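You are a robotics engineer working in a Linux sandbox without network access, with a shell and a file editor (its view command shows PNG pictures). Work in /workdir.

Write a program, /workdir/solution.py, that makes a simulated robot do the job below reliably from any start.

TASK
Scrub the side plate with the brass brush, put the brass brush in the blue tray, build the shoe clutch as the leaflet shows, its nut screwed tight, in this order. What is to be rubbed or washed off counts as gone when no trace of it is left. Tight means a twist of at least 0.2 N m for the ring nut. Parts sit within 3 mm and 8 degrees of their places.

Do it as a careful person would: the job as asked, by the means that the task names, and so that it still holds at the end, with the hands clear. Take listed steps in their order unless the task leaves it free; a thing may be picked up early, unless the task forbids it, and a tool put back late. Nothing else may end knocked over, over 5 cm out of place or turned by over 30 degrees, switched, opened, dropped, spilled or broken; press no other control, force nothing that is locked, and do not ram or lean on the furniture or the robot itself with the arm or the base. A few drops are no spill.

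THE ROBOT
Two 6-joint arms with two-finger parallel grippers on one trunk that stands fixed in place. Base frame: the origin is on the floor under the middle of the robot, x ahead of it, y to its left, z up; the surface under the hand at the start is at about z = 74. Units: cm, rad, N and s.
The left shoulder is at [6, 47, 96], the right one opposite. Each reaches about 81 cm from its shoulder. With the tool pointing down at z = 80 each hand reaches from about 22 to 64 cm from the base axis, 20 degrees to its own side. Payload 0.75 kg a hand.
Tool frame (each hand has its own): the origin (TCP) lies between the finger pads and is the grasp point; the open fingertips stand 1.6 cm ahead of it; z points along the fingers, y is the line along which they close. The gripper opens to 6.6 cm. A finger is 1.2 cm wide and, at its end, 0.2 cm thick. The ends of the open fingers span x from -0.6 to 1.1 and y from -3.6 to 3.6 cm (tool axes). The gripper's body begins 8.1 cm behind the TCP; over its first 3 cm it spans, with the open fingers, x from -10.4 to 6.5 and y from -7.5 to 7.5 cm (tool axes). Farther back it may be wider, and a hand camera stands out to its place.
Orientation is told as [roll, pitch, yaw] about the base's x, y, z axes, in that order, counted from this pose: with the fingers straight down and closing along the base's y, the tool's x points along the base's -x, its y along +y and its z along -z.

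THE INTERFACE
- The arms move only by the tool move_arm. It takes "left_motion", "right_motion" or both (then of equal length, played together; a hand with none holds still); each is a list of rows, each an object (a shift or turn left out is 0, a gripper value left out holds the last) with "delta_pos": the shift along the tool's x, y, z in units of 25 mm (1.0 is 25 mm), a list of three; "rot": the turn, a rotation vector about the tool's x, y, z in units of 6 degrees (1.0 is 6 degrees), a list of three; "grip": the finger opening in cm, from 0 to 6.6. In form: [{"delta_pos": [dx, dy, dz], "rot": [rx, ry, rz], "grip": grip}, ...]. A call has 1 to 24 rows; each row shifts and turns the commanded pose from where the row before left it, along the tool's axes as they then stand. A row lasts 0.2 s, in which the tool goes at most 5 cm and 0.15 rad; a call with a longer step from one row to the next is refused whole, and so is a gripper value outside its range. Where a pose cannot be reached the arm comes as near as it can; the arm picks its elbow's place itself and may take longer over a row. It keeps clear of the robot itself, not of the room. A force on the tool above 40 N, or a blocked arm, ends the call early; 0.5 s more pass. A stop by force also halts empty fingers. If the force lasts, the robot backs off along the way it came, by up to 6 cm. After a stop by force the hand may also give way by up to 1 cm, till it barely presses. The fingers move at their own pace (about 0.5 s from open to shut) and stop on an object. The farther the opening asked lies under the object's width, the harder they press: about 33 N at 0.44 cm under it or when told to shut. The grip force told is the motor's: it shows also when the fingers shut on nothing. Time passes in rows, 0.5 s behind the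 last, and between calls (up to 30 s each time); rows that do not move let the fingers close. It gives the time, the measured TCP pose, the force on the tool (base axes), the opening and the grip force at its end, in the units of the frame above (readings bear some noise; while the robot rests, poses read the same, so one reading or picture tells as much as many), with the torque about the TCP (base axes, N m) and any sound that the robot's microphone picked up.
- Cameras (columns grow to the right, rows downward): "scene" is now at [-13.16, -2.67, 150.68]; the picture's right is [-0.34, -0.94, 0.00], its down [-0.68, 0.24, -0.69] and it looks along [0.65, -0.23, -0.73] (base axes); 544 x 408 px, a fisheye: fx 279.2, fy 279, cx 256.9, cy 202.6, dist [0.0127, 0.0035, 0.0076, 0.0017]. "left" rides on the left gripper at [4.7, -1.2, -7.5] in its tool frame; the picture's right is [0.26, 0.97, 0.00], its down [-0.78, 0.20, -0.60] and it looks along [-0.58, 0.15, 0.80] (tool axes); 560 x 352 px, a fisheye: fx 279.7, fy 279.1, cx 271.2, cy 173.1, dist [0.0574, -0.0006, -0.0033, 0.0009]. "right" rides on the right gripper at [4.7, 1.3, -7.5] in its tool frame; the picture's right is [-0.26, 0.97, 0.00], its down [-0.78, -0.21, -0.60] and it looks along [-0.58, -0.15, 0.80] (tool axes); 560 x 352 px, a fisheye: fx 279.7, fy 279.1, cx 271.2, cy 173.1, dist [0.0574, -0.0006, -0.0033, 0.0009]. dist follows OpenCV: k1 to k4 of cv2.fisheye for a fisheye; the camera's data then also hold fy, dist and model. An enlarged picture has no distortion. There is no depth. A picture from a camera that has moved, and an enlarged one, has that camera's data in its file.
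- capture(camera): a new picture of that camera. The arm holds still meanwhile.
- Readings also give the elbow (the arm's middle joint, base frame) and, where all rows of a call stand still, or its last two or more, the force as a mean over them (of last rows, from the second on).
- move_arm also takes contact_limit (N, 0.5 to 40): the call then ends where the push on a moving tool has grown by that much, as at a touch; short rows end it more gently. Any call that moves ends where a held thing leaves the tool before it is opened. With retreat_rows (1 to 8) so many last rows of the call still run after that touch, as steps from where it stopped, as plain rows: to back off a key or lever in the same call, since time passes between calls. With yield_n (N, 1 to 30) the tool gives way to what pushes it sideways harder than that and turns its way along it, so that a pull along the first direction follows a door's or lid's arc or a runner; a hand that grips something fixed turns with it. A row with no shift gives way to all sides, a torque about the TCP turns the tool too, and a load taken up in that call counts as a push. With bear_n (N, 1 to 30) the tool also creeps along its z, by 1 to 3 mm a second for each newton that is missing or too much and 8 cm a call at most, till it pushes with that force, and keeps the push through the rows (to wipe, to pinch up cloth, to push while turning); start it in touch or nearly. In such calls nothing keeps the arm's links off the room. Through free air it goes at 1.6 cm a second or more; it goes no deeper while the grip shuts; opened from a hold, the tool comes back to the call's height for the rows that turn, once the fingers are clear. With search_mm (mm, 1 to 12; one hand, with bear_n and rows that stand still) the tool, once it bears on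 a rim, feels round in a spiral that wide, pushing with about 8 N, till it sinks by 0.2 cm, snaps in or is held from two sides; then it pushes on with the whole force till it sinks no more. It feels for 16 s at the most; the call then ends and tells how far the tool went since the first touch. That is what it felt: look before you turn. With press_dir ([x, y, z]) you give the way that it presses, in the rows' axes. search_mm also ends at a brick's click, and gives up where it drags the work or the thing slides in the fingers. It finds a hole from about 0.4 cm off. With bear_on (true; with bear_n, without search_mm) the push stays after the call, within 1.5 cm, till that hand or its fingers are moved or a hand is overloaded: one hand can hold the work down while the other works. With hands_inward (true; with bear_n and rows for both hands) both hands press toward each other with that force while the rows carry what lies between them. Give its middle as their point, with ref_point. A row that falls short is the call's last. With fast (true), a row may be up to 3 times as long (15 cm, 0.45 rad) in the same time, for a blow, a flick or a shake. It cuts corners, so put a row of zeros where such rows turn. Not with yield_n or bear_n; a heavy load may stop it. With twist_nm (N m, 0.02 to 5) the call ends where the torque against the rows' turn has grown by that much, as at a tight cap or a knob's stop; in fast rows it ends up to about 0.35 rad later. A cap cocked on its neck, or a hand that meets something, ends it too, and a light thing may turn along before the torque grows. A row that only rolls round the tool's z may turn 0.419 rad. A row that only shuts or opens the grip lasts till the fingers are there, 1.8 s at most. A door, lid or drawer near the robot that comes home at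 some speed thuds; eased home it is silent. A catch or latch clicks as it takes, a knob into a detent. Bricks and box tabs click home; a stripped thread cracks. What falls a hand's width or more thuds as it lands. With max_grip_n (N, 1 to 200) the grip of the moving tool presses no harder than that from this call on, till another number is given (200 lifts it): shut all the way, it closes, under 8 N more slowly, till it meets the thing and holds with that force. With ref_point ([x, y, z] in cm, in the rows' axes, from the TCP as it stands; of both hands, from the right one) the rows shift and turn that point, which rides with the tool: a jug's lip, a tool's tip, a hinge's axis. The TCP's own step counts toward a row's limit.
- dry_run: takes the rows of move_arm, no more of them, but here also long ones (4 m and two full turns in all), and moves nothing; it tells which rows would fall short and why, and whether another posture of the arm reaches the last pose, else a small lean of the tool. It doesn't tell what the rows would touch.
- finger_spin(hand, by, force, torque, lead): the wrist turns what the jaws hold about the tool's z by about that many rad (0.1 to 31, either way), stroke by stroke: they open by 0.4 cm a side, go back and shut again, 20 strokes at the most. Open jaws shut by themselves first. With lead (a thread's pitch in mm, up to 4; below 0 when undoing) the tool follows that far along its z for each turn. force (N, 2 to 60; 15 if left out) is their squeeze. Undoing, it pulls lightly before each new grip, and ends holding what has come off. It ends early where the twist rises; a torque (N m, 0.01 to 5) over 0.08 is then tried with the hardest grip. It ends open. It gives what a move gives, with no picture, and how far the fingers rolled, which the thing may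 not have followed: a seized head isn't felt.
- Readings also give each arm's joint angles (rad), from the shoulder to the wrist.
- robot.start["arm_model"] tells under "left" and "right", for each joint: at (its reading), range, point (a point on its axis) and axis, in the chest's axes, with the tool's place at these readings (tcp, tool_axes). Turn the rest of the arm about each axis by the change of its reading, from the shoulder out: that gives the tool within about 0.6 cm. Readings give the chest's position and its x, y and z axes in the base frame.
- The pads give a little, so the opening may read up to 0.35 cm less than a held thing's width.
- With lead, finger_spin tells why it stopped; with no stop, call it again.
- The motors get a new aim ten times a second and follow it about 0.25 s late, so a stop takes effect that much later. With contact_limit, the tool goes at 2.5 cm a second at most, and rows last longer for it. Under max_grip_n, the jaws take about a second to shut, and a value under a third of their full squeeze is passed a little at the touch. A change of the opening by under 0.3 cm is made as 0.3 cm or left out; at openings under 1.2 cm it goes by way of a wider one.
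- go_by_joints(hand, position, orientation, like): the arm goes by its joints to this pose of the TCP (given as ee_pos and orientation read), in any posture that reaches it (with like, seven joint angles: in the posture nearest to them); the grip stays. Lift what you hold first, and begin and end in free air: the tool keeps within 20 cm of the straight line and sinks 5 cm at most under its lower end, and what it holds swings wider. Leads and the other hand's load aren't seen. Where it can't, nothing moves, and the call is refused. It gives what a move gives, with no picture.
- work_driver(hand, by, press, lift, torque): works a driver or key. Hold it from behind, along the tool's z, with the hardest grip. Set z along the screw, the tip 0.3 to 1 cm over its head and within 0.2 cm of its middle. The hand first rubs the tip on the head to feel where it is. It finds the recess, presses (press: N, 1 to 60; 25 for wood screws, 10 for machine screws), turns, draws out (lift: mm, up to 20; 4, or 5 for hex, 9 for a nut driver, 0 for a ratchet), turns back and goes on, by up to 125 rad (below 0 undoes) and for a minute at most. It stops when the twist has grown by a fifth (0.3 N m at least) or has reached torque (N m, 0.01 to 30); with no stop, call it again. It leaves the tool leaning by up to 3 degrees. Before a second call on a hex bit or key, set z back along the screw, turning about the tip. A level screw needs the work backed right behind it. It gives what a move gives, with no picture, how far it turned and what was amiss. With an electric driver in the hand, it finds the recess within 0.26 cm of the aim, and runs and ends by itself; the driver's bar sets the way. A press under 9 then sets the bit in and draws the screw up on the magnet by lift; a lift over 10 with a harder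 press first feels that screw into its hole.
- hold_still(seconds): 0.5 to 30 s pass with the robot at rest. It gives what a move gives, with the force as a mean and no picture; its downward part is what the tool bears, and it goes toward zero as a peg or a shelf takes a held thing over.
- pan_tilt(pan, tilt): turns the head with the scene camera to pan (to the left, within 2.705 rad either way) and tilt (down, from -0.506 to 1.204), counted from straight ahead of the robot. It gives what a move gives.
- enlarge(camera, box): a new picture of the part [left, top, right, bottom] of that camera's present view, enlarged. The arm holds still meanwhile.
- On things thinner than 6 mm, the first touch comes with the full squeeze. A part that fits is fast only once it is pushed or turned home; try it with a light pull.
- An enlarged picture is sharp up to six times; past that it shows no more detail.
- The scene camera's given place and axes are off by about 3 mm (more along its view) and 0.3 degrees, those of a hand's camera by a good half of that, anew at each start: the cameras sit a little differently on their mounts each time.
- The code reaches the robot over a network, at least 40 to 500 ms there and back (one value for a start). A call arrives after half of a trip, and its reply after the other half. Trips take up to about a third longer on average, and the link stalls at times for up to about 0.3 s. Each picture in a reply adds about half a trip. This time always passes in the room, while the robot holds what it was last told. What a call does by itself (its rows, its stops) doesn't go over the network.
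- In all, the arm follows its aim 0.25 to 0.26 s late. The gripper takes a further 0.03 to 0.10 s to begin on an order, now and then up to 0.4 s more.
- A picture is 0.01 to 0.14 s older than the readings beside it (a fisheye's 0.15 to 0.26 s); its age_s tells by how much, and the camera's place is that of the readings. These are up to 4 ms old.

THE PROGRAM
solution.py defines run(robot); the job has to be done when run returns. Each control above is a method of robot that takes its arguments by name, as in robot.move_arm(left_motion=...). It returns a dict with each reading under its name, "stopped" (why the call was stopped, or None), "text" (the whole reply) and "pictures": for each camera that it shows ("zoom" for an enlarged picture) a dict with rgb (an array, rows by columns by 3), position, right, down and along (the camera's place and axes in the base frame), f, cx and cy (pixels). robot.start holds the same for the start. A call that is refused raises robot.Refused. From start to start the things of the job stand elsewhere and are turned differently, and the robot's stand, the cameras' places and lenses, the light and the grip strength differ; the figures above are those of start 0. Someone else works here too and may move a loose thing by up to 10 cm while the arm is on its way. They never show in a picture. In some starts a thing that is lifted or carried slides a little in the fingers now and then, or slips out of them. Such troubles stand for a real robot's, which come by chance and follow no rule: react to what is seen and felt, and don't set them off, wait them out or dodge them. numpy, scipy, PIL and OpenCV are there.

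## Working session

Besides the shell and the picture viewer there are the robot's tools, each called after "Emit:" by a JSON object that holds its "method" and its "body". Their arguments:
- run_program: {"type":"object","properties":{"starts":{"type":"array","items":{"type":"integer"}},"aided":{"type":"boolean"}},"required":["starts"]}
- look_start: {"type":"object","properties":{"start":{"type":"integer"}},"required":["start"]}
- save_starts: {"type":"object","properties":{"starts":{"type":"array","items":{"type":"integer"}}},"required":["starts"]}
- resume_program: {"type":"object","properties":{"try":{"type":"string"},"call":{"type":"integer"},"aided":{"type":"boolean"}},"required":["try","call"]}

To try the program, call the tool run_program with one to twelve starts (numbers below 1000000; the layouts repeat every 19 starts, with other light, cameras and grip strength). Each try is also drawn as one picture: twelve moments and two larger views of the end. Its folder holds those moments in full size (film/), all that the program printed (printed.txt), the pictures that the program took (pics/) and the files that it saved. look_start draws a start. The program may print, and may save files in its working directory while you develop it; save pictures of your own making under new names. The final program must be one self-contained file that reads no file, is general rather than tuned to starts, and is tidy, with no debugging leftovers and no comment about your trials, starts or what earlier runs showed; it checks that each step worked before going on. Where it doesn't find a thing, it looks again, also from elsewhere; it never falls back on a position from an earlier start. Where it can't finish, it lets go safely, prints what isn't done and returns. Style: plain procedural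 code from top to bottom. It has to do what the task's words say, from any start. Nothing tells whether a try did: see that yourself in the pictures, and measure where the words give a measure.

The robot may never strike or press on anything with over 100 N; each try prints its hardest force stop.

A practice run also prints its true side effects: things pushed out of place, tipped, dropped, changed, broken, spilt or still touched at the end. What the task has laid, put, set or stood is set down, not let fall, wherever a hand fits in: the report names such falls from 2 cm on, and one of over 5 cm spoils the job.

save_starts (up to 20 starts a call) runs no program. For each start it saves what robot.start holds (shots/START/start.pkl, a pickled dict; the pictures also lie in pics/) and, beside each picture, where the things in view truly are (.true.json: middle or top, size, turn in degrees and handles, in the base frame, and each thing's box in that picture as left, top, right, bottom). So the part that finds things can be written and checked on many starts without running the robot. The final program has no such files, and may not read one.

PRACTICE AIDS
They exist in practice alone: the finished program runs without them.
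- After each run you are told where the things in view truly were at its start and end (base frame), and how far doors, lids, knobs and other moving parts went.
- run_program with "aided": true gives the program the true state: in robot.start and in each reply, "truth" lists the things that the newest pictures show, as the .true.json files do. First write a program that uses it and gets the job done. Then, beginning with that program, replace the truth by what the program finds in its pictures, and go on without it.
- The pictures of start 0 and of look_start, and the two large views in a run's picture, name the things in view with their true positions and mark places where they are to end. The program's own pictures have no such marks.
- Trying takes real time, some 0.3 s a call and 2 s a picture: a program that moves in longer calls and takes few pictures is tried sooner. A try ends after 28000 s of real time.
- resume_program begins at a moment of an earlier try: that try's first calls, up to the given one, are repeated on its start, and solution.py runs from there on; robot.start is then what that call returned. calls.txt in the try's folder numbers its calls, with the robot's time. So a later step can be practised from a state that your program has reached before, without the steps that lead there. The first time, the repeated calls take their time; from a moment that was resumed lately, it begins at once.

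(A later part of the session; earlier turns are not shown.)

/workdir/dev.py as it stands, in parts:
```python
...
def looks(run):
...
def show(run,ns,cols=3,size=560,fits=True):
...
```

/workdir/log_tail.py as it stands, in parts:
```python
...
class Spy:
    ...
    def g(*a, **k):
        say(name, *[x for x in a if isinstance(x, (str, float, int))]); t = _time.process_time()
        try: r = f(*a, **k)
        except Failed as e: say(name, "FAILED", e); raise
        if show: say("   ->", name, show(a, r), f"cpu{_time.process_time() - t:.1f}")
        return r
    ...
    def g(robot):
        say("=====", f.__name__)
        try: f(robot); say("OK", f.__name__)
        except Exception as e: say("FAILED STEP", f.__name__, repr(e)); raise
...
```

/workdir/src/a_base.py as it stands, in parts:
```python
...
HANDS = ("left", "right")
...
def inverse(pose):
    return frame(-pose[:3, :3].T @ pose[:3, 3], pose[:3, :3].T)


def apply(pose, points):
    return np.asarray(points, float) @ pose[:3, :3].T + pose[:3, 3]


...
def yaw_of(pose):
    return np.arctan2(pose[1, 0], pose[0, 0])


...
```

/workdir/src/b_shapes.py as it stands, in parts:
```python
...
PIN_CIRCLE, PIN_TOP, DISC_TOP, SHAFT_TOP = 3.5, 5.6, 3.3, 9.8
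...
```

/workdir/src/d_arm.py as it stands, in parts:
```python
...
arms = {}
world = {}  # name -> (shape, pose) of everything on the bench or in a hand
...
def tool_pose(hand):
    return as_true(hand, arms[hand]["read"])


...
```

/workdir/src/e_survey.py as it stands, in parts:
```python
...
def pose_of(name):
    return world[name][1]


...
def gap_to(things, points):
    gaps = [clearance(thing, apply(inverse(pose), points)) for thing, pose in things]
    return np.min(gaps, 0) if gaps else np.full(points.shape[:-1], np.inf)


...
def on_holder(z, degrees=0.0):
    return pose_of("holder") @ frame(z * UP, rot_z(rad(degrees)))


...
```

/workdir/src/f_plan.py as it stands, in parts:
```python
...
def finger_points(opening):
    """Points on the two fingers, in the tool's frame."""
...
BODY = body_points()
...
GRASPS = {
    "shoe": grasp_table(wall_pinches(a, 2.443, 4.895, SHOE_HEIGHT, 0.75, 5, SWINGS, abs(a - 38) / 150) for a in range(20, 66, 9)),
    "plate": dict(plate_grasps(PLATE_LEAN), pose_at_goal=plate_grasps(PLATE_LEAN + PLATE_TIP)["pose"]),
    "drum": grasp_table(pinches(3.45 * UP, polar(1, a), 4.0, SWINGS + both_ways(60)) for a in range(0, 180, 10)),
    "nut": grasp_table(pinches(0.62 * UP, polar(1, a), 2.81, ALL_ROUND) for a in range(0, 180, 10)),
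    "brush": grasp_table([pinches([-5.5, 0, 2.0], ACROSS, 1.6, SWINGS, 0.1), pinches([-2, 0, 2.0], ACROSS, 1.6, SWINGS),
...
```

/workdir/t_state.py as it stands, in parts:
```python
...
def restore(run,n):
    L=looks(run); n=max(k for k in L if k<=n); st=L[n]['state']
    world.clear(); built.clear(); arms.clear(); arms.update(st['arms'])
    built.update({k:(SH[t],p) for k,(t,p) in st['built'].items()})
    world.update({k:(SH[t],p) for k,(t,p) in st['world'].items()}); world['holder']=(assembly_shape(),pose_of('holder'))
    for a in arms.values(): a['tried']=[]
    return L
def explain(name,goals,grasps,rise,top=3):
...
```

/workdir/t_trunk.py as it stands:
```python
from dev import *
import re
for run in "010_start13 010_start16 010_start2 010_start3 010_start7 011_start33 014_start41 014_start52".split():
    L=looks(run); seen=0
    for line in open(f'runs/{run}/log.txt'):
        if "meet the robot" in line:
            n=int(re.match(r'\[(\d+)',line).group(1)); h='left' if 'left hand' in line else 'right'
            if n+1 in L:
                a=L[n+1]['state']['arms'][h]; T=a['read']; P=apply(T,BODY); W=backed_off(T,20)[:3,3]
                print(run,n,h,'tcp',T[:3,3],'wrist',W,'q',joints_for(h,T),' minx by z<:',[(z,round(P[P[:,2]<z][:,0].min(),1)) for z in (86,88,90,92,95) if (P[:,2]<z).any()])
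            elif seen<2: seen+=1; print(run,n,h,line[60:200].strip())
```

```bash
cd /workdir && cat > t.py <<'E'
from dev import *
L=looks('014_start52')
ns=[n for n in L if 180<n<250]; print([(n,L[n]['camera'][0]) for n in ns])
show('014_start52',[187,208,210,214,216,226],cols=3,size=560,fits=False)
for n in (187,208,216,226): print([(t['name'][:10],t.get('centre'),t.get('yaw'),t.get('tilt')) for t in L[n]['truth'] if 'clutch shoe' in t['name'] or 'drive' in t['name'] or 'nut' in t['name']], {k:(v[1][:3,3],round(np.degrees(yaw_of(v[1])))) for k,v in L[n]['state']['built'].items()})
E
python3 t.py; python3 t_trunk.py 2>&1 | cut -c1-260 | head -40
```

```text
[(181, 's'), (182, 's'), (183, 's'), (184, 's'), (185, 's'), (187, 'r'), (191, 's'), (192, 's'), (193, 's'), (194, 's'), (195, 's'), (196, 's'), (198, 'r'), (200, 'r'), (202, 'r'), (205, 'r'), (208, 'r'), (210, 'r'), (212, 'r'), (214, 'r'), (216, 'r'), (218, 'r'), (220, 'r'), (222, 'r'), (224, 'r'), (226, 'r'), (229, 'r'), (235, 's'), (236, 's'), (237, 's'), (238, 's'), (239, 's'), (240, 's'), (241, 's'), (243, 'r'), (245, 'r'), (247, 'r')]
[('clutch sho', [53.7, -5.1, 79.2], -120.0, 0), ('clutch sho', [41.0, -28.9, 75.6], 81.0, 24), ('clutch sho', [39.5, -22.9, 75.9], -75.0, 0), ('ring nut', [30.4, 13.5, 75.4], -90.0, 90), ('drive plat', [53.3, -2.0, 80.1], -90.0, 0)] {'shoe 3': (array([0. , 0. , 3.3]), -120)}
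[('clutch sho', [53.7, -5.1, 79.2], -120.0, 0), ('clutch sho', [41.0, -28.9, 75.6], 81.0, 24), ('clutch sho', [51.0, -0.9, 87.2], 120.0, 3), ('ring nut', [30.4, 13.5, 75.4], -90.0, 90), ('drive plat', [53.3, -2.0, 80.1], -90.0, 0)] {'shoe 3': (array([0. , 0. , 3.3]), -120)}
[('clutch sho', [53.7, -5.1, 79.2], -120.0, 0), ('clutch sho', [41.0, -28.9, 75.6], 81.0, 24), ('clutch sho', [50.5, -0.8, 80.8], 120.0, 0), ('ring nut', [30.4, 13.5, 75.4], -90.0, 90), ('drive plat', [53.3, -2.0, 80.1], -90.0, 0)] {'shoe 3': (array([0. , 0. , 3.3]), -120)}
[('clutch sho', [53.8, -4.9, 79.3], -121.0, 0), ('clutch sho', [41.0, -28.9, 75.6], 80.0, 24), ('clutch sho', [50.7, -0.6, 80.9], 119.0, 1), ('ring nut', [30.4, 13.5, 75.4], -90.0, 90), ('drive plat', [53.5, -1.8, 80.1], -91.0, 0)] {'shoe 3': (array([0. , 0. , 3.3]), -120)}
010_start13 230 right hed as far as the arm can: row 14 (row 14: the arm would meet the robot's body; short by 0.4 cm and 0.052 rad)
010_start13 232 right hed as far as the arm can: row 1 (row 1: the arm would meet the robot's body; short by 0.7 cm and 0.035 rad)
010_start16 144 left ed as far as the arm can: row 16 (row 16: the arm would meet the robot's body; short by 0.7 cm and 0.017 rad)
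010_start16 146 left ed as far as the arm can: row 2 (row 2: the arm would meet the robot's body; short by 1.4 cm and 0.0 rad)
010_start2 60 right tcp [26.7   2.02 77.69] wrist [22.05  3.51 97.08] q [ 1.26  1.05  1.01 -0.28  1.1   2.48]  minx by z<: [(86, np.float64(17.0)), (88, np.float64(16.3)), (90, np.float64(16.3)), (92, np.float64(16.3)), (95, np.float64(16.3))]
010_start2 62 right tcp [26.69  1.99 77.64] wrist [22.04  3.48 97.03] q [ 1.26  1.05  1.01 -0.28  1.1   2.48]  minx by z<: [(86, np.float64(17.0)), (88, np.float64(16.3)), (90, np.float64(16.3)), (92, np.float64(16.3)), (95, np.float64(16.3))]
010_start2 64 right tcp [26.65  1.96 77.59] wrist [21.98  3.49 96.98] q [ 1.26  1.05  1.01 -0.28  1.1   2.48]  minx by z<: [(86, np.float64(16.9)), (88, np.float64(16.3)), (90, np.float64(16.3)), (92, np.float64(16.3)), (95, np.float64(16.3))]
010_start2 80 right tcp [25.86  1.39 78.16] wrist [22.16 -1.94 97.53] q [ 1.23  0.89  1.32 -0.18  0.72 -0.74]  minx by z<: [(86, np.float64(16.5)), (88, np.float64(16.0)), (90, np.float64(16.0)), (92, np.float64(16.0)), (95, np.float64(16.0))]
010_start2 82 right tcp [25.9   1.27 77.83] wrist [22.15 -1.93 97.21] q [ 1.23  0.89  1.32 -0.19  0.72 -0.74]  minx by z<: [(86, np.float64(16.5)), (88, np.float64(16.0)), (90, np.float64(16.0)), (92, np.float64(16.0)), (95, np.float64(16.0))]
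010_start2 84 right tcp [25.86  1.24 77.7 ] wrist [22.13 -1.92 97.09] q [ 1.23  0.9   1.32 -0.19  0.72 -0.74]  minx by z<: [(86, np.float64(16.5)), (88, np.float64(16.0)), (90, np.float64(16.0)), (92, np.float64(16.0)), (95, np.float64(16.0))]
010_start2 166 right tcp [26.03  2.69 78.23] wrist [20.59  3.02 97.47] q [ 1.29  1.01  1.07 -0.32  1.02 -0.61]  minx by z<: [(86, np.float64(16.1)), (88, np.float64(15.3)), (90, np.float64(15.3)), (92, np.float64(15.3)), (95, np.float64(15.3))]
010_start2 168 right tcp [26.02  2.77 78.05] wrist [20.42  2.94 97.25] q [ 1.29  1.01  1.08 -0.33  1.   -0.59]  minx by z<: [(86, np.float64(16.0)), (88, np.float64(15.2)), (90, np.float64(15.2)), (92, np.float64(15.2)), (95, np.float64(15.2))]
010_start2 170 right tcp [26.02  2.76 78.04] wrist [20.42  2.93 97.24] q [ 1.29  1.01  1.08 -0.33  1.   -0.59]  minx by z<: [(86, np.float64(16.0)), (88, np.float64(15.2)), (90, np.float64(15.2)), (92, np.float64(15.2)), (95, np.float64(15.2))]
010_start3 230 right tcp [ 28.59 -13.21  78.63] wrist [ 20.19 -12.38  96.76] q [ 1.18  0.66  1.81 -0.71  0.67 -2.07]  minx by z<: [(86, np.float64(16.3)), (88, np.float64(14.2)), (90, np.float64(14.2)), (92, np.float64(14.2)), (95, np.float64(14.2))]
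010_start3 232 right tcp [ 28.58 -13.24  78.51] wrist [ 20.19 -12.35  96.64] q [ 1.18  0.66  1.81 -0.71  0.67 -2.07]  minx by z<: [(86, np.float64(16.3)), (88, np.float64(14.2)), (90, np.float64(14.2)), (92, np.float64(14.2)), (95, np.float64(14.2))]
010_start3 234 right tcp [ 28.56 -13.24  78.46] wrist [ 20.22 -12.36  96.62] q [ 1.18  0.66  1.81 -0.71  0.67 -2.07]  minx by z<: [(86, np.float64(16.3)), (88, np.float64(14.2)), (90, np.float64(14.2)), (92, np.float64(14.2)), (95, np.float64(14.2))]
010_start7 287 right tcp [ 30.19 -21.2   77.28] wrist [ 24.37 -19.77  96.36] q [ 0.98  0.58  2.   -0.58  0.54 -1.4 ]  minx by z<: [(86, np.float64(17.6)), (88, np.float64(16.2)), (90, np.float64(16.2)), (92, np.float64(16.2)), (95, np.float64(16.2))]
011_start33 236 left ed as far as the arm can: row 11 (row 11: the arm would meet the robot's body; short by 1.5 cm and 0.087 rad)
014_start41 280 right tcp [ 28.54 -13.44  78.3 ] wrist [ 20.22 -12.47  96.46] q [ 1.18  0.66  1.81 -0.71  0.67 -2.08]  minx by z<: [(86, np.float64(16.3)), (88, np.float64(14.2)), (90, np.float64(14.2)), (92, np.float64(14.2)), (95, np.float64(14.2))]
014_start41 282 right tcp [ 28.55 -13.43  78.28] wrist [ 20.23 -12.46  96.44] q [ 1.18  0.67  1.81 -0.71  0.67 -2.08]  minx by z<: [(86, np.float64(16.3)), (88, np.float64(14.3)), (90, np.float64(14.3)), (92, np.float64(14.3)), (95, np.float64(14.3))]
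014_start41 284 right tcp [ 28.56 -13.41  78.25] wrist [ 20.24 -12.44  96.41] q [ 1.18  0.67  1.81 -0.71  0.67 -2.08]  minx by z<: [(86, np.float64(16.3)), (88, np.float64(14.3)), (90, np.float64(14.3)), (92, np.float64(14.3)), (95, np.float64(14.3))]
014_start41 448 left ed as far as the arm can: row 2 (row 2: the arm would meet the robot's body; short by 2.5 cm and 0.105 rad)
014_start41 450 left ed as far as the arm can: row 1 (row 1: the arm would meet the robot's body; short by 2.8 cm and 0.052 rad)
014_start52 397 left ed as far as the arm can: row 10 (row 10: the arm would meet the robot's body; short by 1.4 cm and 0.087 rad)
014_start52 464 right hed as far as the arm can: row 21 (row 21: the arm would meet the robot's body; short by 2.6 cm and 0.017 rad)
```

View /workdir/v/a.png

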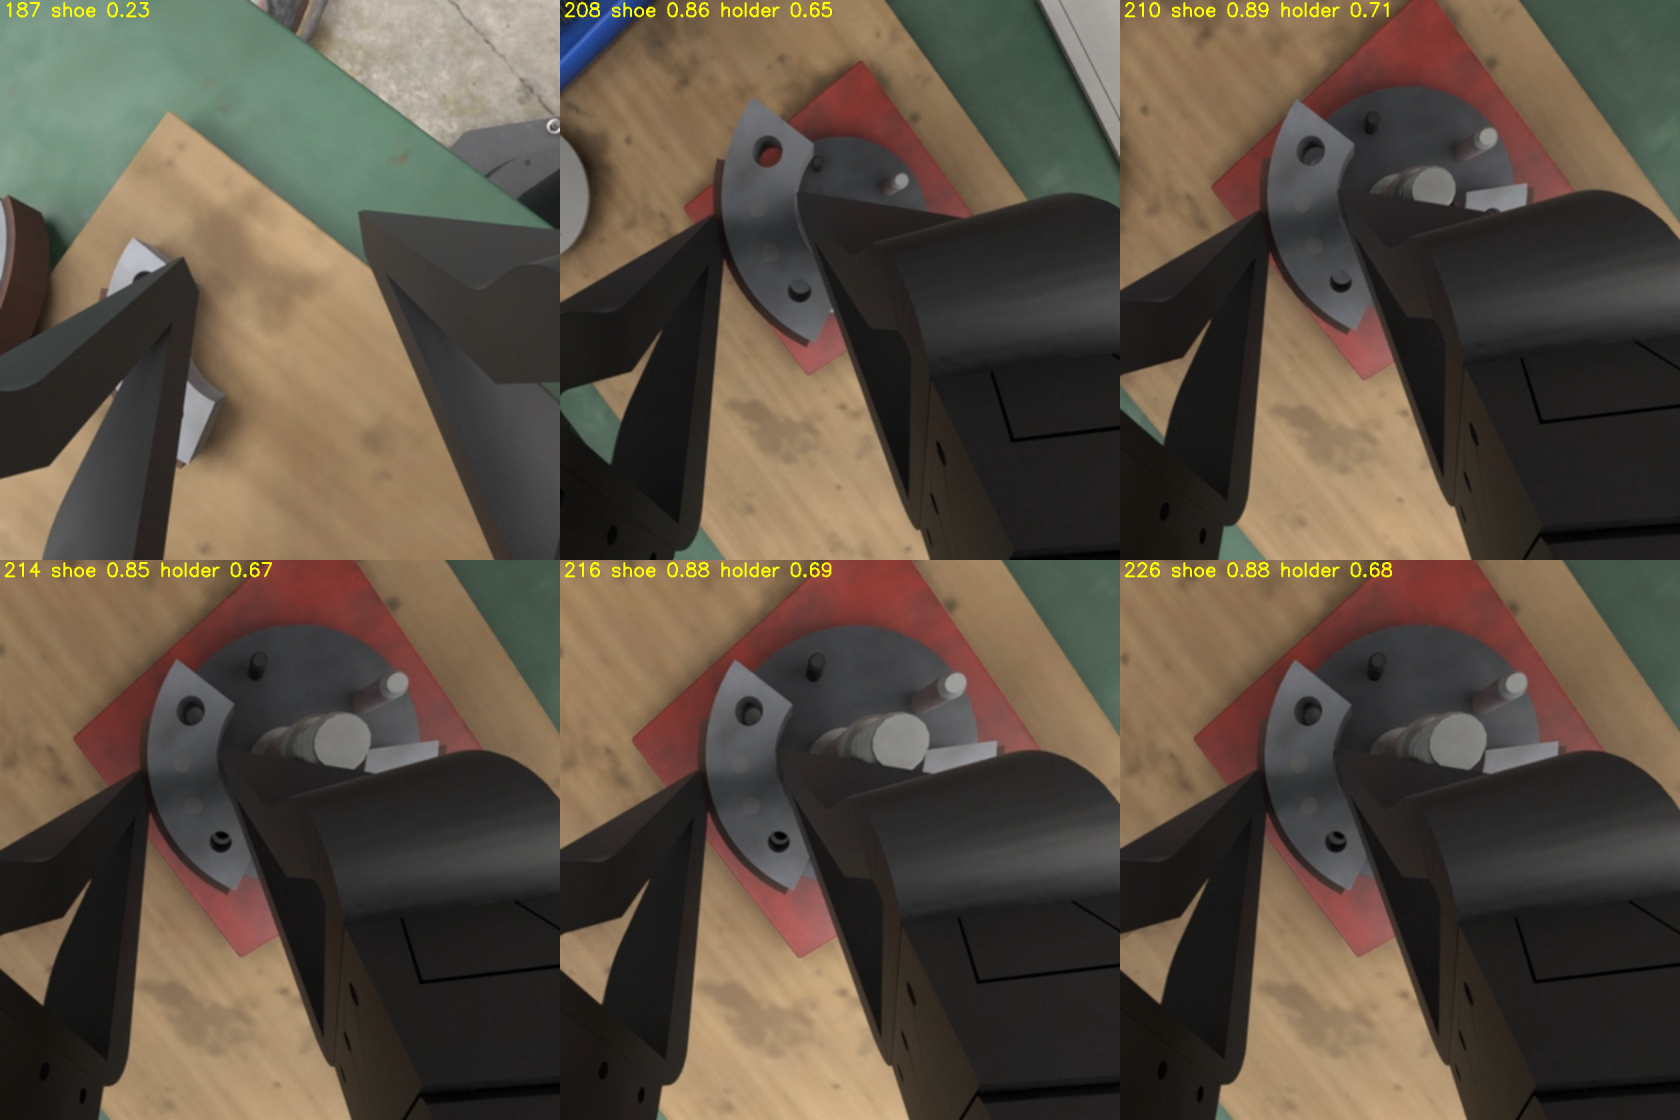

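```bash
cd /workdir && cat > t.py <<'E'
from t_state import *
import re,os
def gaps(run,n,h):
    L=restore(run,n); a=arms[h]; T=tool_pose(h)
    P=apply(T,finger_points(a['width']).reshape(-1,3)); g=gap_to([world['holder']],P); k=g.argmin()
    return f"gap {g[k]:.2f} at tool {apply(inverse(T),P[k])} holder {apply(inverse(pose_of('holder')),P[k])} body {gap_to([world['holder']],apply(T,BODY)).min():.1f} p{np.degrees(np.arccos(-T[2,2])):.0f}"
print(gaps('014_start52',218,'right'))
L=restore('014_start52',218); a=arms['right']; T=tool_pose('right'); print(apply(inverse(T),apply(pose_of('holder'),[[0,0,9.8],[0,0,8.04]])), a['width'])
for d in sorted(glob.glob('runs/014_*')):
    log=open(d+'/log.txt').read()
    for m in re.finditer(r'\[(\d+) \d+\] let_go (\w+) 0.7\n(?:.*\n){1,3}?.*check_seat \w+ shoe',log):
        print(d[5:],m.group(1),gaps(d[5:],int(m.group(1)),m.group(2)))
E
python3 t.py; grep -E "plan_move (right|left)" runs/014_start52/log.txt | head -8 | cut -c1-150
```

```text
gap -0.06 at tool [ 1.53  3.1  -2.04] holder [-0.52 -0.05  9.64] body 3.3 p28
[[ 1.85  3.55 -2.07]
 [ 1.03  3.6  -0.51]] 2.52
014_start38 176 gap 0.33 at tool [-1.11 -2.61 -0.84] holder [-1.06 -0.52  7.81] body 3.3 p49
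014_start38 213 gap 0.46 at tool [-1.11  2.61 -0.84] holder [-0.27 -1.27  7.92] body 3.6 p47
014_start38 273 gap 0.15 at tool [ 1.66  3.36 -2.64] holder [0.09 0.73 9.46] body 3.3 p27
014_start39 145 gap 0.31 at tool [-1.1  -2.61 -0.84] holder [-1.14  0.1   7.75] body 3.5 p40
014_start39 175 gap 0.06 at tool [ 1.41 -2.88 -1.44] holder [-0.21 -0.79  8.06] body 3.0 p33
014_start39 242 gap 0.16 at tool [-1.11 -2.63 -0.84] holder [0.79 0.62 7.62] body 3.2 p45
014_start40 162 gap 0.21 at tool [-1.11  2.63 -0.84] holder [-0.11 -1.05  7.71] body 3.2 p47
014_start40 200 gap 0.25 at tool [-1.32 -2.85 -1.44] holder [-0.94 -0.07  8.25] body 3.4 p40
014_start40 262 gap 0.45 at tool [-1.1  -2.56 -0.84] holder [0.93 0.89 8.21] body 3.7 p41
014_start41 170 gap 0.39 at tool [-1.11  2.57 -0.84] holder [-0.99  0.73  7.97] body 3.6 p44
014_start41 264 gap 0.29 at tool [-1.1  -2.62 -0.84] holder [0.93 0.65 7.69] body 3.4 p40
014_start41 357 gap 0.23 at tool [-1.32  2.91 -1.44] holder [-0.47 -0.97  8.12] body 2.9 p53
014_start43 175 gap 0.39 at tool [-1.1  -2.61 -0.84] holder [-1.21 -0.26  7.82] body 3.5 p46
014_start43 229 gap 0.01 at tool [-1.54  3.12 -2.04] holder [-0.3  -0.51  8.86] body 3.4 p39
014_start43 308 gap 0.14 at tool [-1.54 -3.12 -2.04] holder [0.32 0.66 9.04] body 3.6 p38
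014_start44 204 gap 0.32 at tool [-1.11 -2.59 -0.84] holder [-1.11  0.32  7.89] body 3.6 p40
014_start44 262 gap 0.27 at tool [-1.54  3.11 -2.04] holder [-0.58 -0.63  8.93] body 3.4 p41
014_start49 156 gap 0.22 at tool [-1.54  3.1  -2.04] holder [-0.53 -0.61  9.02] body 3.5 p40
014_start49 191 gap 0.25 at tool [-1.1  -2.6  -0.84] holder [-1.09  0.1   7.88] body 3.5 p41
014_start49 242 gap 0.33 at tool [-1.11 -2.6  -0.84] holder [0.68 0.95 8.02] body 3.5 p47
014_start52 175 gap 0.29 at tool [-1.1   2.6  -0.84] holder [-0.13 -1.13  7.99] body 3.7 p40
014_start52 266 gap 0.21 at tool [-1.1  -2.6  -0.84] holder [-1.05  0.12  7.75] body 3.5 p40
014_start52 313 gap 0.12 at tool [-1.32 -2.85 -1.44] holder [0.02 0.88 8.12] body 3.3 p40
014_start53 362 gap 0.43 at tool [-1.11  2.58 -0.84] holder [-0.59 -1.13  7.92] body 3.6 p47
014_start53 417 gap 0.24 at tool [-1.1  -2.61 -0.84] holder [0.65 0.86 7.83] body 3.3 p47
014_start53 535 gap 0.23 at tool [-1.32  2.85 -1.44] holder [-0.96  0.22  8.23] body 3.4 p40
014_start55 166 gap 0.16 at tool [-1.32 -2.88 -1.44] holder [-0.92 -0.38  8.1 ] body 3.2 p46
014_start55 202 gap 0.41 at tool [-1.11  2.6  -0.84] holder [ 0.03 -1.25  7.93] body 3.7 p40
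014_start55 281 gap 0.41 at tool [-1.11 -2.59 -0.84] holder [0.36 1.2  8.11] body 3.5 p47
014_start56 201 gap 0.03 at tool [-1.1   2.67 -0.84] holder [ 0.15 -0.86  7.98] body 3.2 p54
014_start56 267 gap 0.04 at tool [-1.32  2.82 -1.44] holder [-0.86 -0.16  7.87] body 3.1 p41
014_start56 319 gap 0.19 at tool [-1.11 -2.64 -0.84] holder [0.68 0.78 7.73] body 3.2 p47
[12 7]    -> plan_move left merit 0.89 p30>p29 to [36.55 31.23 73.56] yaw -150 goal False cpu0.4
[28 40]    -> plan_move left merit 1.45 p10>p5 to [35.85 12.84 77.36] yaw 0 goal True cpu0.0
[152 277]    -> plan_move right merit 1.29 p40>p40 to [53.52 -1.95 79.1 ] yaw -120 goal True cpu0.2
[185 321]    -> plan_move right merit 1.14 p33f>p33f to [53.53 -1.95 79.1 ] yaw 119 goal True cpu0.2
[196 333]    -> plan_move right merit 1.05 p33f>p33f to [53.52 -1.95 79.1 ] yaw 119 goal True cpu0.2
[241 391]    -> plan_move right merit 1.29 p41>p40 to [53.6 -1.9 79.1] yaw 121 goal True cpu0.2
[276 434]    -> plan_move right merit 0.67 p20>p5 to [ 31.91 -14.95  75.2 ] yaw -15 goal False cpu0.8
[291 461]    -> plan_move left merit 1.09 p40>p40 to [53.62 -1.9  79.1 ] yaw 0 goal True cpu0.1
```

```bash
cd /workdir && cp -r src src_bak8 && grep -nE "fit_plate$|plan_move left merit -0.02" runs/014_start55/log.txt | head -3; cat > t.py <<'E'
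from t_state import *
L=restore('014_start55',300); print(list(world), list(built))
goals=[on_holder(SHAFT_TOP + 1, a) for a in (0, 120, 240)]
explain('plate',goals,GRASPS['plate'],0.5,6)
for h in HANDS: arms[h].update(offset=np.zeros(3),twist=np.eye(3))
explain('plate',goals,GRASPS['plate'],0.5,6)
E
python3 t.py; cat t_plan.py; awk '/plan_move left merit -0.02/{f=1} f{print; if(++c>36) exit}' runs/014_start55/log.txt | cut -c1-200
```

```text
468:[290 378] fit_plate
573:[363 460] fit_plate
682:[440 539] fit_plate
['board', 'surroundings', 'holder', 'tray', 'brush', 'plate', 'drum', 'nut'] ['shoe 2', 'shoe 1', 'shoe 3']
left offset [-0.45  0.31  0.24] twist [ 1.1 -0.7 -2.1]
  k135 goal0 ease 0.27 here 0.69 cost 0.73 reach 0.27 p39 fing 0.76 body 6.3 [1.22 0.49 0.77] [1.21 0.49 0.78] [1.03 0.74 0.71]
  k255 goal2 ease 0.27 here -1.70 cost 0.73 reach 0.27 p39 fing 0.76 body 6.3 [1.22 0.49 0.77] [1.21 0.49 0.78] [1.03 0.74 0.71]
  k15 goal1 ease 0.27 here 1.00 cost 0.73 reach 0.27 p39 fing 0.76 body 6.3 [1.22 0.49 0.77] [1.21 0.49 0.78] [1.03 0.74 0.71]
  k259 goal2 ease 0.62 here -1.88 cost 1.11 reach 0.62 p43 fing 0.76 body 6.1 [1.15 0.66 0.58] [1.14 0.66 0.59] [0.97 0.89 0.53]
  k19 goal1 ease 0.62 here 1.00 cost 1.11 reach 0.62 p43 fing 0.76 body 6.1 [1.15 0.66 0.58] [1.14 0.66 0.59] [0.97 0.89 0.53]
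  k139 goal0 ease 0.62 here 0.75 cost 1.11 reach 0.62 p43 fing 0.76 body 6.1 [1.15 0.66 0.58] [1.14 0.66 0.59] [0.97 0.89 0.53]
right offset [-0.32  0.26 -0.18] twist [-3.8 -0.9  0.8]
  k227 goal0 ease -0.11 here -1.40 cost 0.06 reach -0.11 p30 fing 0.76 body 6.7 [1.27 0.31 1.28] [1.27 0.3  1.29] [1.16 0.39 1.32]
  k107 goal1 ease -0.11 here -1.31 cost 0.06 reach -0.11 p30 fing 0.76 body 6.7 [1.27 0.31 1.28] [1.27 0.3  1.29] [1.16 0.39 1.32]
  k347 goal2 ease -0.11 here -1.47 cost 0.06 reach -0.11 p30 fing 0.76 body 6.7 [1.27 0.31 1.28] [1.27 0.3  1.29] [1.16 0.39 1.32]
  k106 goal1 ease -0.10 here -1.34 cost 0.16 reach -0.10 p30 fing 0.76 body 6.5 [1.27 0.32 1.27] [1.27 0.3  1.29] [1.17 0.39 1.31]
  k226 goal0 ease -0.10 here -1.41 cost 0.16 reach -0.10 p30 fing 0.76 body 6.5 [1.27 0.32 1.27] [1.27 0.3  1.29] [1.17 0.39 1.31]
  k346 goal2 ease -0.10 here -1.51 cost 0.16 reach -0.10 p30 fing 0.76 body 6.5 [1.27 0.32 1.27] [1.27 0.3  1.29] [1.17 0.39 1.31]
left offset [0. 0. 0.] twist [0. 0. 0.]
  k128 goal2 ease 0.08 here -1.49 cost 0.36 reach 0.08 p34 fing 0.76 body 6.3 [1.24 0.4  1.03] [1.24 0.39 1.04] [1.08 0.59 1.01]
  k248 goal1 ease 0.08 here 1.00 cost 0.36 reach 0.08 p34 fing 0.76 body 6.3 [1.24 0.4  1.03] [1.24 0.39 1.04] [1.08 0.59 1.01]
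  k8 goal0 ease 0.08 here 1.00 cost 0.36 reach 0.08 p34 fing 0.76 body 6.3 [1.24 0.4  1.03] [1.24 0.39 1.04] [1.08 0.59 1.01]
  k125 goal2 ease -0.14 here -1.42 cost 0.16 reach -0.14 p30 fing 0.76 body 6.5 [1.29 0.3  1.11] [1.29 0.28 1.12] [1.12 0.5  1.08]
  k5 goal0 ease -0.14 here 1.00 cost 0.16 reach -0.14 p30 fing 0.76 body 6.5 [1.29 0.3  1.11] [1.29 0.28 1.12] [1.12 0.5  1.08]
  k245 goal1 ease -0.14 here 1.00 cost 0.16 reach -0.14 p30 fing 0.76 body 6.5 [1.29 0.3  1.11] [1.29 0.28 1.12] [1.12 0.5  1.08]
right offset [0. 0. 0.] twist [0. 0. 0.]
  k231 goal0 ease -0.29 here -1.57 cost 0.36 reach -0.29 p34 fing 0.76 body 6.3 [1.33 0.23 1.34] [1.33 0.21 1.36] [1.22 0.33 1.38]
  k111 goal1 ease -0.29 here -1.47 cost 0.36 reach -0.29 p34 fing 0.76 body 6.3 [1.33 0.23 1.34] [1.33 0.21 1.36] [1.22 0.33 1.38]
  k351 goal2 ease -0.29 here -1.50 cost 0.36 reach -0.29 p34 fing 0.76 body 6.3 [1.33 0.23 1.34] [1.33 0.21 1.36] [1.22 0.33 1.38]
  k116 goal0 ease 0.44 here 0.27 cost 1.11 reach 0.44 p43 fing 0.76 body 6.1 [1.19 0.58 0.83] [1.18 0.57 0.84] [1.03 0.77 0.82]
  k236 goal2 ease 0.44 here -1.77 cost 1.11 reach 0.44 p43 fing 0.76 body 6.1 [1.19 0.58 0.83] [1.18 0.57 0.84] [1.03 0.77 0.82]
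  k356 goal1 ease 0.44 here -1.75 cost 1.11 reach 0.44 p43 fing 0.76 body 6.1 [1.19 0.58 0.83] [1.18 0.57 0.84] [1.03 0.77 0.82]
from dev import *
import dev,json,os
def load(i):
    world.clear(); built.clear()
    s=pickle.load(open(f'shots/{i}/start.pkl','rb'))
    class R: start=s
    wake_arms(R)
    T=json.load(open(f'shots/{i}/pics/000_scene.true.json'))['things']
    f=sorted(glob.glob(f'runs/00[67]_start{i}/log.pkl'))[-1]; pics=[e.get('pic',e) for e in pickle.load(open(f,'rb'))]
    def z(robot,camera,lens,point,radius):
        if radius>40: return pics[1]
        return min(pics[1:],key=lambda p:np.abs(project(p,point)-272).max() if p is not pics[1] else 272-radius*p['f']/100*.8)
    head['lens']=pics[0]; dev.zoom=z; survey(None)
def desc(name,p):
    m,h,g,to,fin=p; T=to@g['pose']; P=pose_of(name)@g['pose']
    pit=lambda T:f"{np.degrees(np.arccos(-T[2,2])):.0f}{'f' if T[2,0]>.1 else ''}"
    return f"{h[0]} {m:.2f} p{pit(P)}>{pit(T)}"+('' if fin else f" via({to[0,3]:.0f},{to[1,3]:.0f})")
def sim(name,goals,grasps,rise,hands=HANDS):
    out=[]
    for k in range(3):
        p=plan_move(name,goals,grasps,rise,hands)
        if p[0]<-.6: out.append('FAIL'); break
        out.append(desc(name,p)); world[name]=(world[name][0],p[3])
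        if p[4]: break
    else: out.append('LOOP')
    return name+': '+', '.join(out)
if __name__=='__main__':
  for i in [int(a) for a in sys.argv[1:]]:
    load(i); H=pose_of('holder'); t0=time.time(); out=[]; world.pop('brush')
    for k,n in enumerate(SHOES):
        out.append(sim(n,[H@frame(3.9*UP,rot_z(rad(120*k)))],GRASPS['shoe'],3.0)); world[n]=(SHOE,H@frame(DISC_TOP*UP,rot_z(rad(120*k))))
    out.append(sim('plate',[H@frame(10.8*UP,rot_z(rad(120*k))) for k in range(3)],GRASPS['plate'],0.5)); world.pop('plate')
    out.append(sim('drum',[H@frame(3.4*UP,rot_z(rad(a))) for a in range(0,360,10)],GRASPS['drum'],9.0))
    out.append(sim('nut',[H@posed_at(NUT,8.8*UP,rot_z(rad(a))@w) for a in range(0,360,10) for w in (UPRIGHT,OVERTURNED)],GRASPS['nut'],2.5))
    print(i,f'{time.time()-t0:.0f}s',' | '.join(out))
[990 1168]    -> plan_move left merit -0.02 p9>p0 to [42.46 12.77 76.6 ] yaw 90 goal False cpu0.9
[990 1168] take left plate
[991 1174]   move l 12 to [39.66 10.98 82.62] by [ 12.12 -32.84 -15.68] err [-0.   -0.21 -0.73] dq -10* 28* -25* 19* 13 -11 F [-10.  11.   2.] w4.51 e0.99 s-1 tz-0.02 g0.0 
[992 1174]     fit plate q0.93 d [ 0.32  0.58 -0.19] r [ 2.9 -2.4  1.1] 3
[992 1174]     hand l off [-0.45  0.31  0.08] twist [ 1.1 -0.7 -2.1] band [ 4. 31. 12.  8.  8.  9.]
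[993 1175]   move l 2 to [39.65 11.63 80.34] by [-0.01  0.86 -1.75] err [ 0.04  0.12 -0.1 ] dq 4 -1 5* -3 -6* -2 F [ 1. -0.  3.] w4.51 e1.05 s-2 tz0.05 g0.0 
[994 1175]     fit plate q0.82 d [-0.07 -0.02 -0.06] r [ 0.  -0.1 -0.2] 1
[994 1175]     hand l off [-0.45  0.31  0.14] twist [ 1.1 -0.7 -2.1] band [ 4. 31. 11.  8.  8.  9.]
[995 1177]   move l 2 to [39.56 12.04 78.18] by [-0.13  0.29 -2.12] err [-0.06  0.04  0.04] dq -1 1 -3 0 8 5* F [ 1. -2.  3.] w4.51 e1.08 s-2 tz0.06 g0.1 
[996 1177]     fit plate q0.85 d [-0.06 -0.13  0.01] r [-0.2  0.2  0.4] 1
[996 1177]     hand l off [-0.45  0.31  0.13] twist [ 1.1 -0.7 -2.1] band [ 4. 31. 11.  8.  8.  9.]
[997 1178]   move l 3 to [39.48 12.01 77.59] by [-0.02 -0.07 -0.62] err [-0.21  0.08 -0.26] dq -2* 2 7 -2* -4 -6* F [ 4. -3.  3.] w4.51 e1.09 s-2 tz-0.03 g0.0 
[999 1182]   move l 6 to [39.42 12.12 79.83] by [0.  0.  2.5] err [-0.12  0.16 -0.2 ] dq 0 2* 5* -0 0* -0* F [  2.  -2. -10.] w2.90 e1.09 s-2 tz-0.04 g32.8 
[1000 1182]     fit plate q0.78 d [-0.08  0.02 -0.92] r [-0.2 -0.2  2.8] 1
[1000 1182]    -> take w 2.9 of 3.0 in hand d [-0.13  0.01 -0.96] r [-0.2 -0.2  2.8] cpu0.4
[1000 1182] put_down left
[1001 1184]   move l 8 to [39.18 12.34 79.98] by [-0.12  0.06  0.35] err [-0.16 -0.19  0.03] dq -4 -2 2* -3 -3* 1* F [ 11. -11.  -7.] w2.90 e1.29 s-4 tz-0.05 g32.5 
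[1002 1184]     fit plate q0.76 d [ 0.01 -0.    0.  ] r [ 0.  -0.2  0.7] 1
[1003 1185]   move l 1 to [39.18 12.3  78.68] by [ 0.16  0.15 -1.33] err [ 0.01  0.14 -0.03] dq -0 2* -3 7* 9 3 F [ 1. -1.  3.] w2.90 e1.29 s-4 tz-0.01 g33.0 
[1004 1187]   move l 4 to [39.18 12.3  76.98] by [-0.01 -0.14 -1.67] err [ 0.25 -0.2   0.6 ] dq 0 -11 -3 1* 1 -14 F [ 2. -2. 14.] w2.90 e1.29 s-4 tz-0.01 g32.9 
[1004 1187] let_go left
[1006 1189]   move l 3 to [39.25 12.19 81.1 ] by [-0.03  0.05  4.  ] err [ 0.14 -0.13  0.21] dq -1 -5* 1* 2* -7* -6 F [ 2. -1. -8.] w4.32 e1.29 s-4 tz0.02 g0.1 
[1006 1189] plan_move plate 0.5
[1006 1189]    -> plan_move left merit 0.05 p0>p0 to [42.46 12.77 76.6 ] yaw 90 goal False cpu0.9
[1006 1189] take left plate
[1008 1199]   move l 41 to [43.32 15.98 82.94] by [3.92 3.92 1.63] err [ 0.18 -0.15  0.48] dq 0 -9 -2 -1 -3 -2* F [ 3. -3. -5.] w4.61 e1.23 s-3 tz0.00 g0.0 
[1009 1199]     fit plate q0.89 d [ 0.39 -0.07  0.1 ] r [ 2.  -0.9  0.7] 3
[1009 1199]     hand l off [-0.45  0.31  0.03] twist [ 1.1 -0.7 -2.1] band [ 4. 31. 13.  7.  7.  9.]
[1010 1201]   move l 2 to [43.61 15.77 80.76] by [ 0.11 -0.05 -2.56] err [ 0.03  0.14 -0.41] dq 4* 9* -1 -5 -1* 0* F [-9.  9.  3.] w4.61 e1.21 s-3 tz0.04 g0.0 
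[1011 1201]     fit plate q0.87 d [ 0.02 -0.08 -0.06] r [ 0.1 -0.3  0.5] 1
[1011 1201]     hand l off [-0.45  0.31  0.1 ] twist [ 1.1 -0.7 -2.1] band [ 5. 28. 13.  7.  7.  9.]
[1012 1202]   move l 2 to [43.63 15.78 78.57] by [-0.01 -0.14 -1.84] err [-0.13 -0.01  0.05] dq -3 -3 5* 3 -1 -3 F [ 2. -1.  4.] w4.61 e1.23 s-3 tz0.03 g0.1 
[1013 1202]     fit plate q0.87 d [-0.09 -0.1   0.02] r [-0.2  0.1 -0.3] 1
[1013 1202]     hand l off [-0.45  0.31  0.07] twist [ 1.1 -0.7 -2.1] band [ 5. 28. 13.  7.  7.  9.]
[1014 1204]   move l 3 to [43.57 15.7  77.96] by [ 0.08 -0.07 -0.64] err [-0.07 -0.07  0.06] dq -3* -1 -1* 2* 2 4* F [-6.  6.  4.] w4.61 e1.23 s-3 tz-0.02 g0.0 
[1016 1206]   move l 6 to [43.61 15.54 80.53] by [0.  0.  2.5] err [-0.14  0.1  -0.3 ] dq -1 2* 7 1 -6* -3 F [ 4. -2. -8.] w2.86 e1.22 s-3 tz-0.02 g32.5 
[1017 1206]     fit plate q0.84 d [-0.06  0.07 -0.6 ] r [-0.  -0.4  0.1] 1
```

```bash
cd /workdir; wc -l src/*.py; cat src/a_base.py
```

```text
   105 src/a_base.py
   168 src/b_shapes.py
   204 src/c_vision.py
   254 src/d_arm.py
   335 src/e_survey.py
   329 src/f_plan.py
   298 src/g_hands.py
   115 src/h_scrub.py
   282 src/i_build.py
    57 src/y_main.py
  2147 total
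"""Scrub the side plate, put the brush in its tray and build the shoe clutch.

Parts are found by fitting the edges of their shapes to enlarged pictures. The hand cameras also
tell where the soft arms truly are, so every grasp and every fit is steered by sight.
Lengths are in cm; poses are 4 x 4 matrices in the base frame unless their name says otherwise.
"""
import contextlib
import itertools

import cv2
import numpy as np
from scipy.spatial.transform import Rotation

TABLE_Z = 74.0
BOARD_Z = TABLE_Z + 1.2
HANDS = ("left", "right")
UP = np.array([0.0, 0.0, 1.0])
TOOL_DOWN = np.diag([-1.0, 1.0, -1.0])
rad = np.radians
norm = np.linalg.norm


class Failed(Exception):
    """A step did not work; the message tells what was seen or felt."""


# ---------------------------------------------------------------- geometry

def turn(vector):
    return cv2.Rodrigues(np.asarray(vector, float))[0]


def turn_vector(matrix):
    return Rotation.from_matrix(matrix[:3, :3]).as_rotvec()


def rot_x(angle):
    return turn([angle, 0, 0])


def rot_y(angle):
    return turn([0, angle, 0])


def rot_z(angle):
    return turn([0, 0, angle])


def frame(position=(0, 0, 0), axes=np.eye(3)):
    pose = np.eye(4)
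    pose[:3, :3], pose[:3, 3] = axes, position
    return pose


def inverse(pose):
    return frame(-pose[:3, :3].T @ pose[:3, 3], pose[:3, :3].T)


def apply(pose, points):
    return np.asarray(points, float) @ pose[:3, :3].T + pose[:3, 3]


def shifted(pose, shift):
    return frame(pose[:3, 3] + shift, pose[:3, :3])


def raised_by(poses, height):
    return frame(height * UP) @ poses


def backed_off(tools, distance):
    return tools @ frame(-distance * UP)


def turned_about(pose, point, vector):
    rotation = turn(vector)
    return frame(point + rotation @ (pose[:3, 3] - point), rotation @ pose[:3, :3])


def yaw_of(pose):
    return np.arctan2(pose[1, 0], pose[0, 0])


def lean_of(pose):
    return np.arccos(np.clip(pose[2, 2], -1, 1))


def wrap(angle, period=2 * np.pi):
    return (angle + period / 2) % period - period / 2


def unit(vector):
    return vector / max(norm(vector), 1e-9)


def polar(radius, degrees, z=0.0):
    return np.array([radius * np.cos(rad(degrees)), radius * np.sin(rad(degrees)), z])


def turn_between(a, b):
    """The shortest rotation vector that takes the unit vector a to b."""
    axis = np.cross(a, b)
    return unit(axis) * np.arctan2(norm(axis), a @ b)
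```

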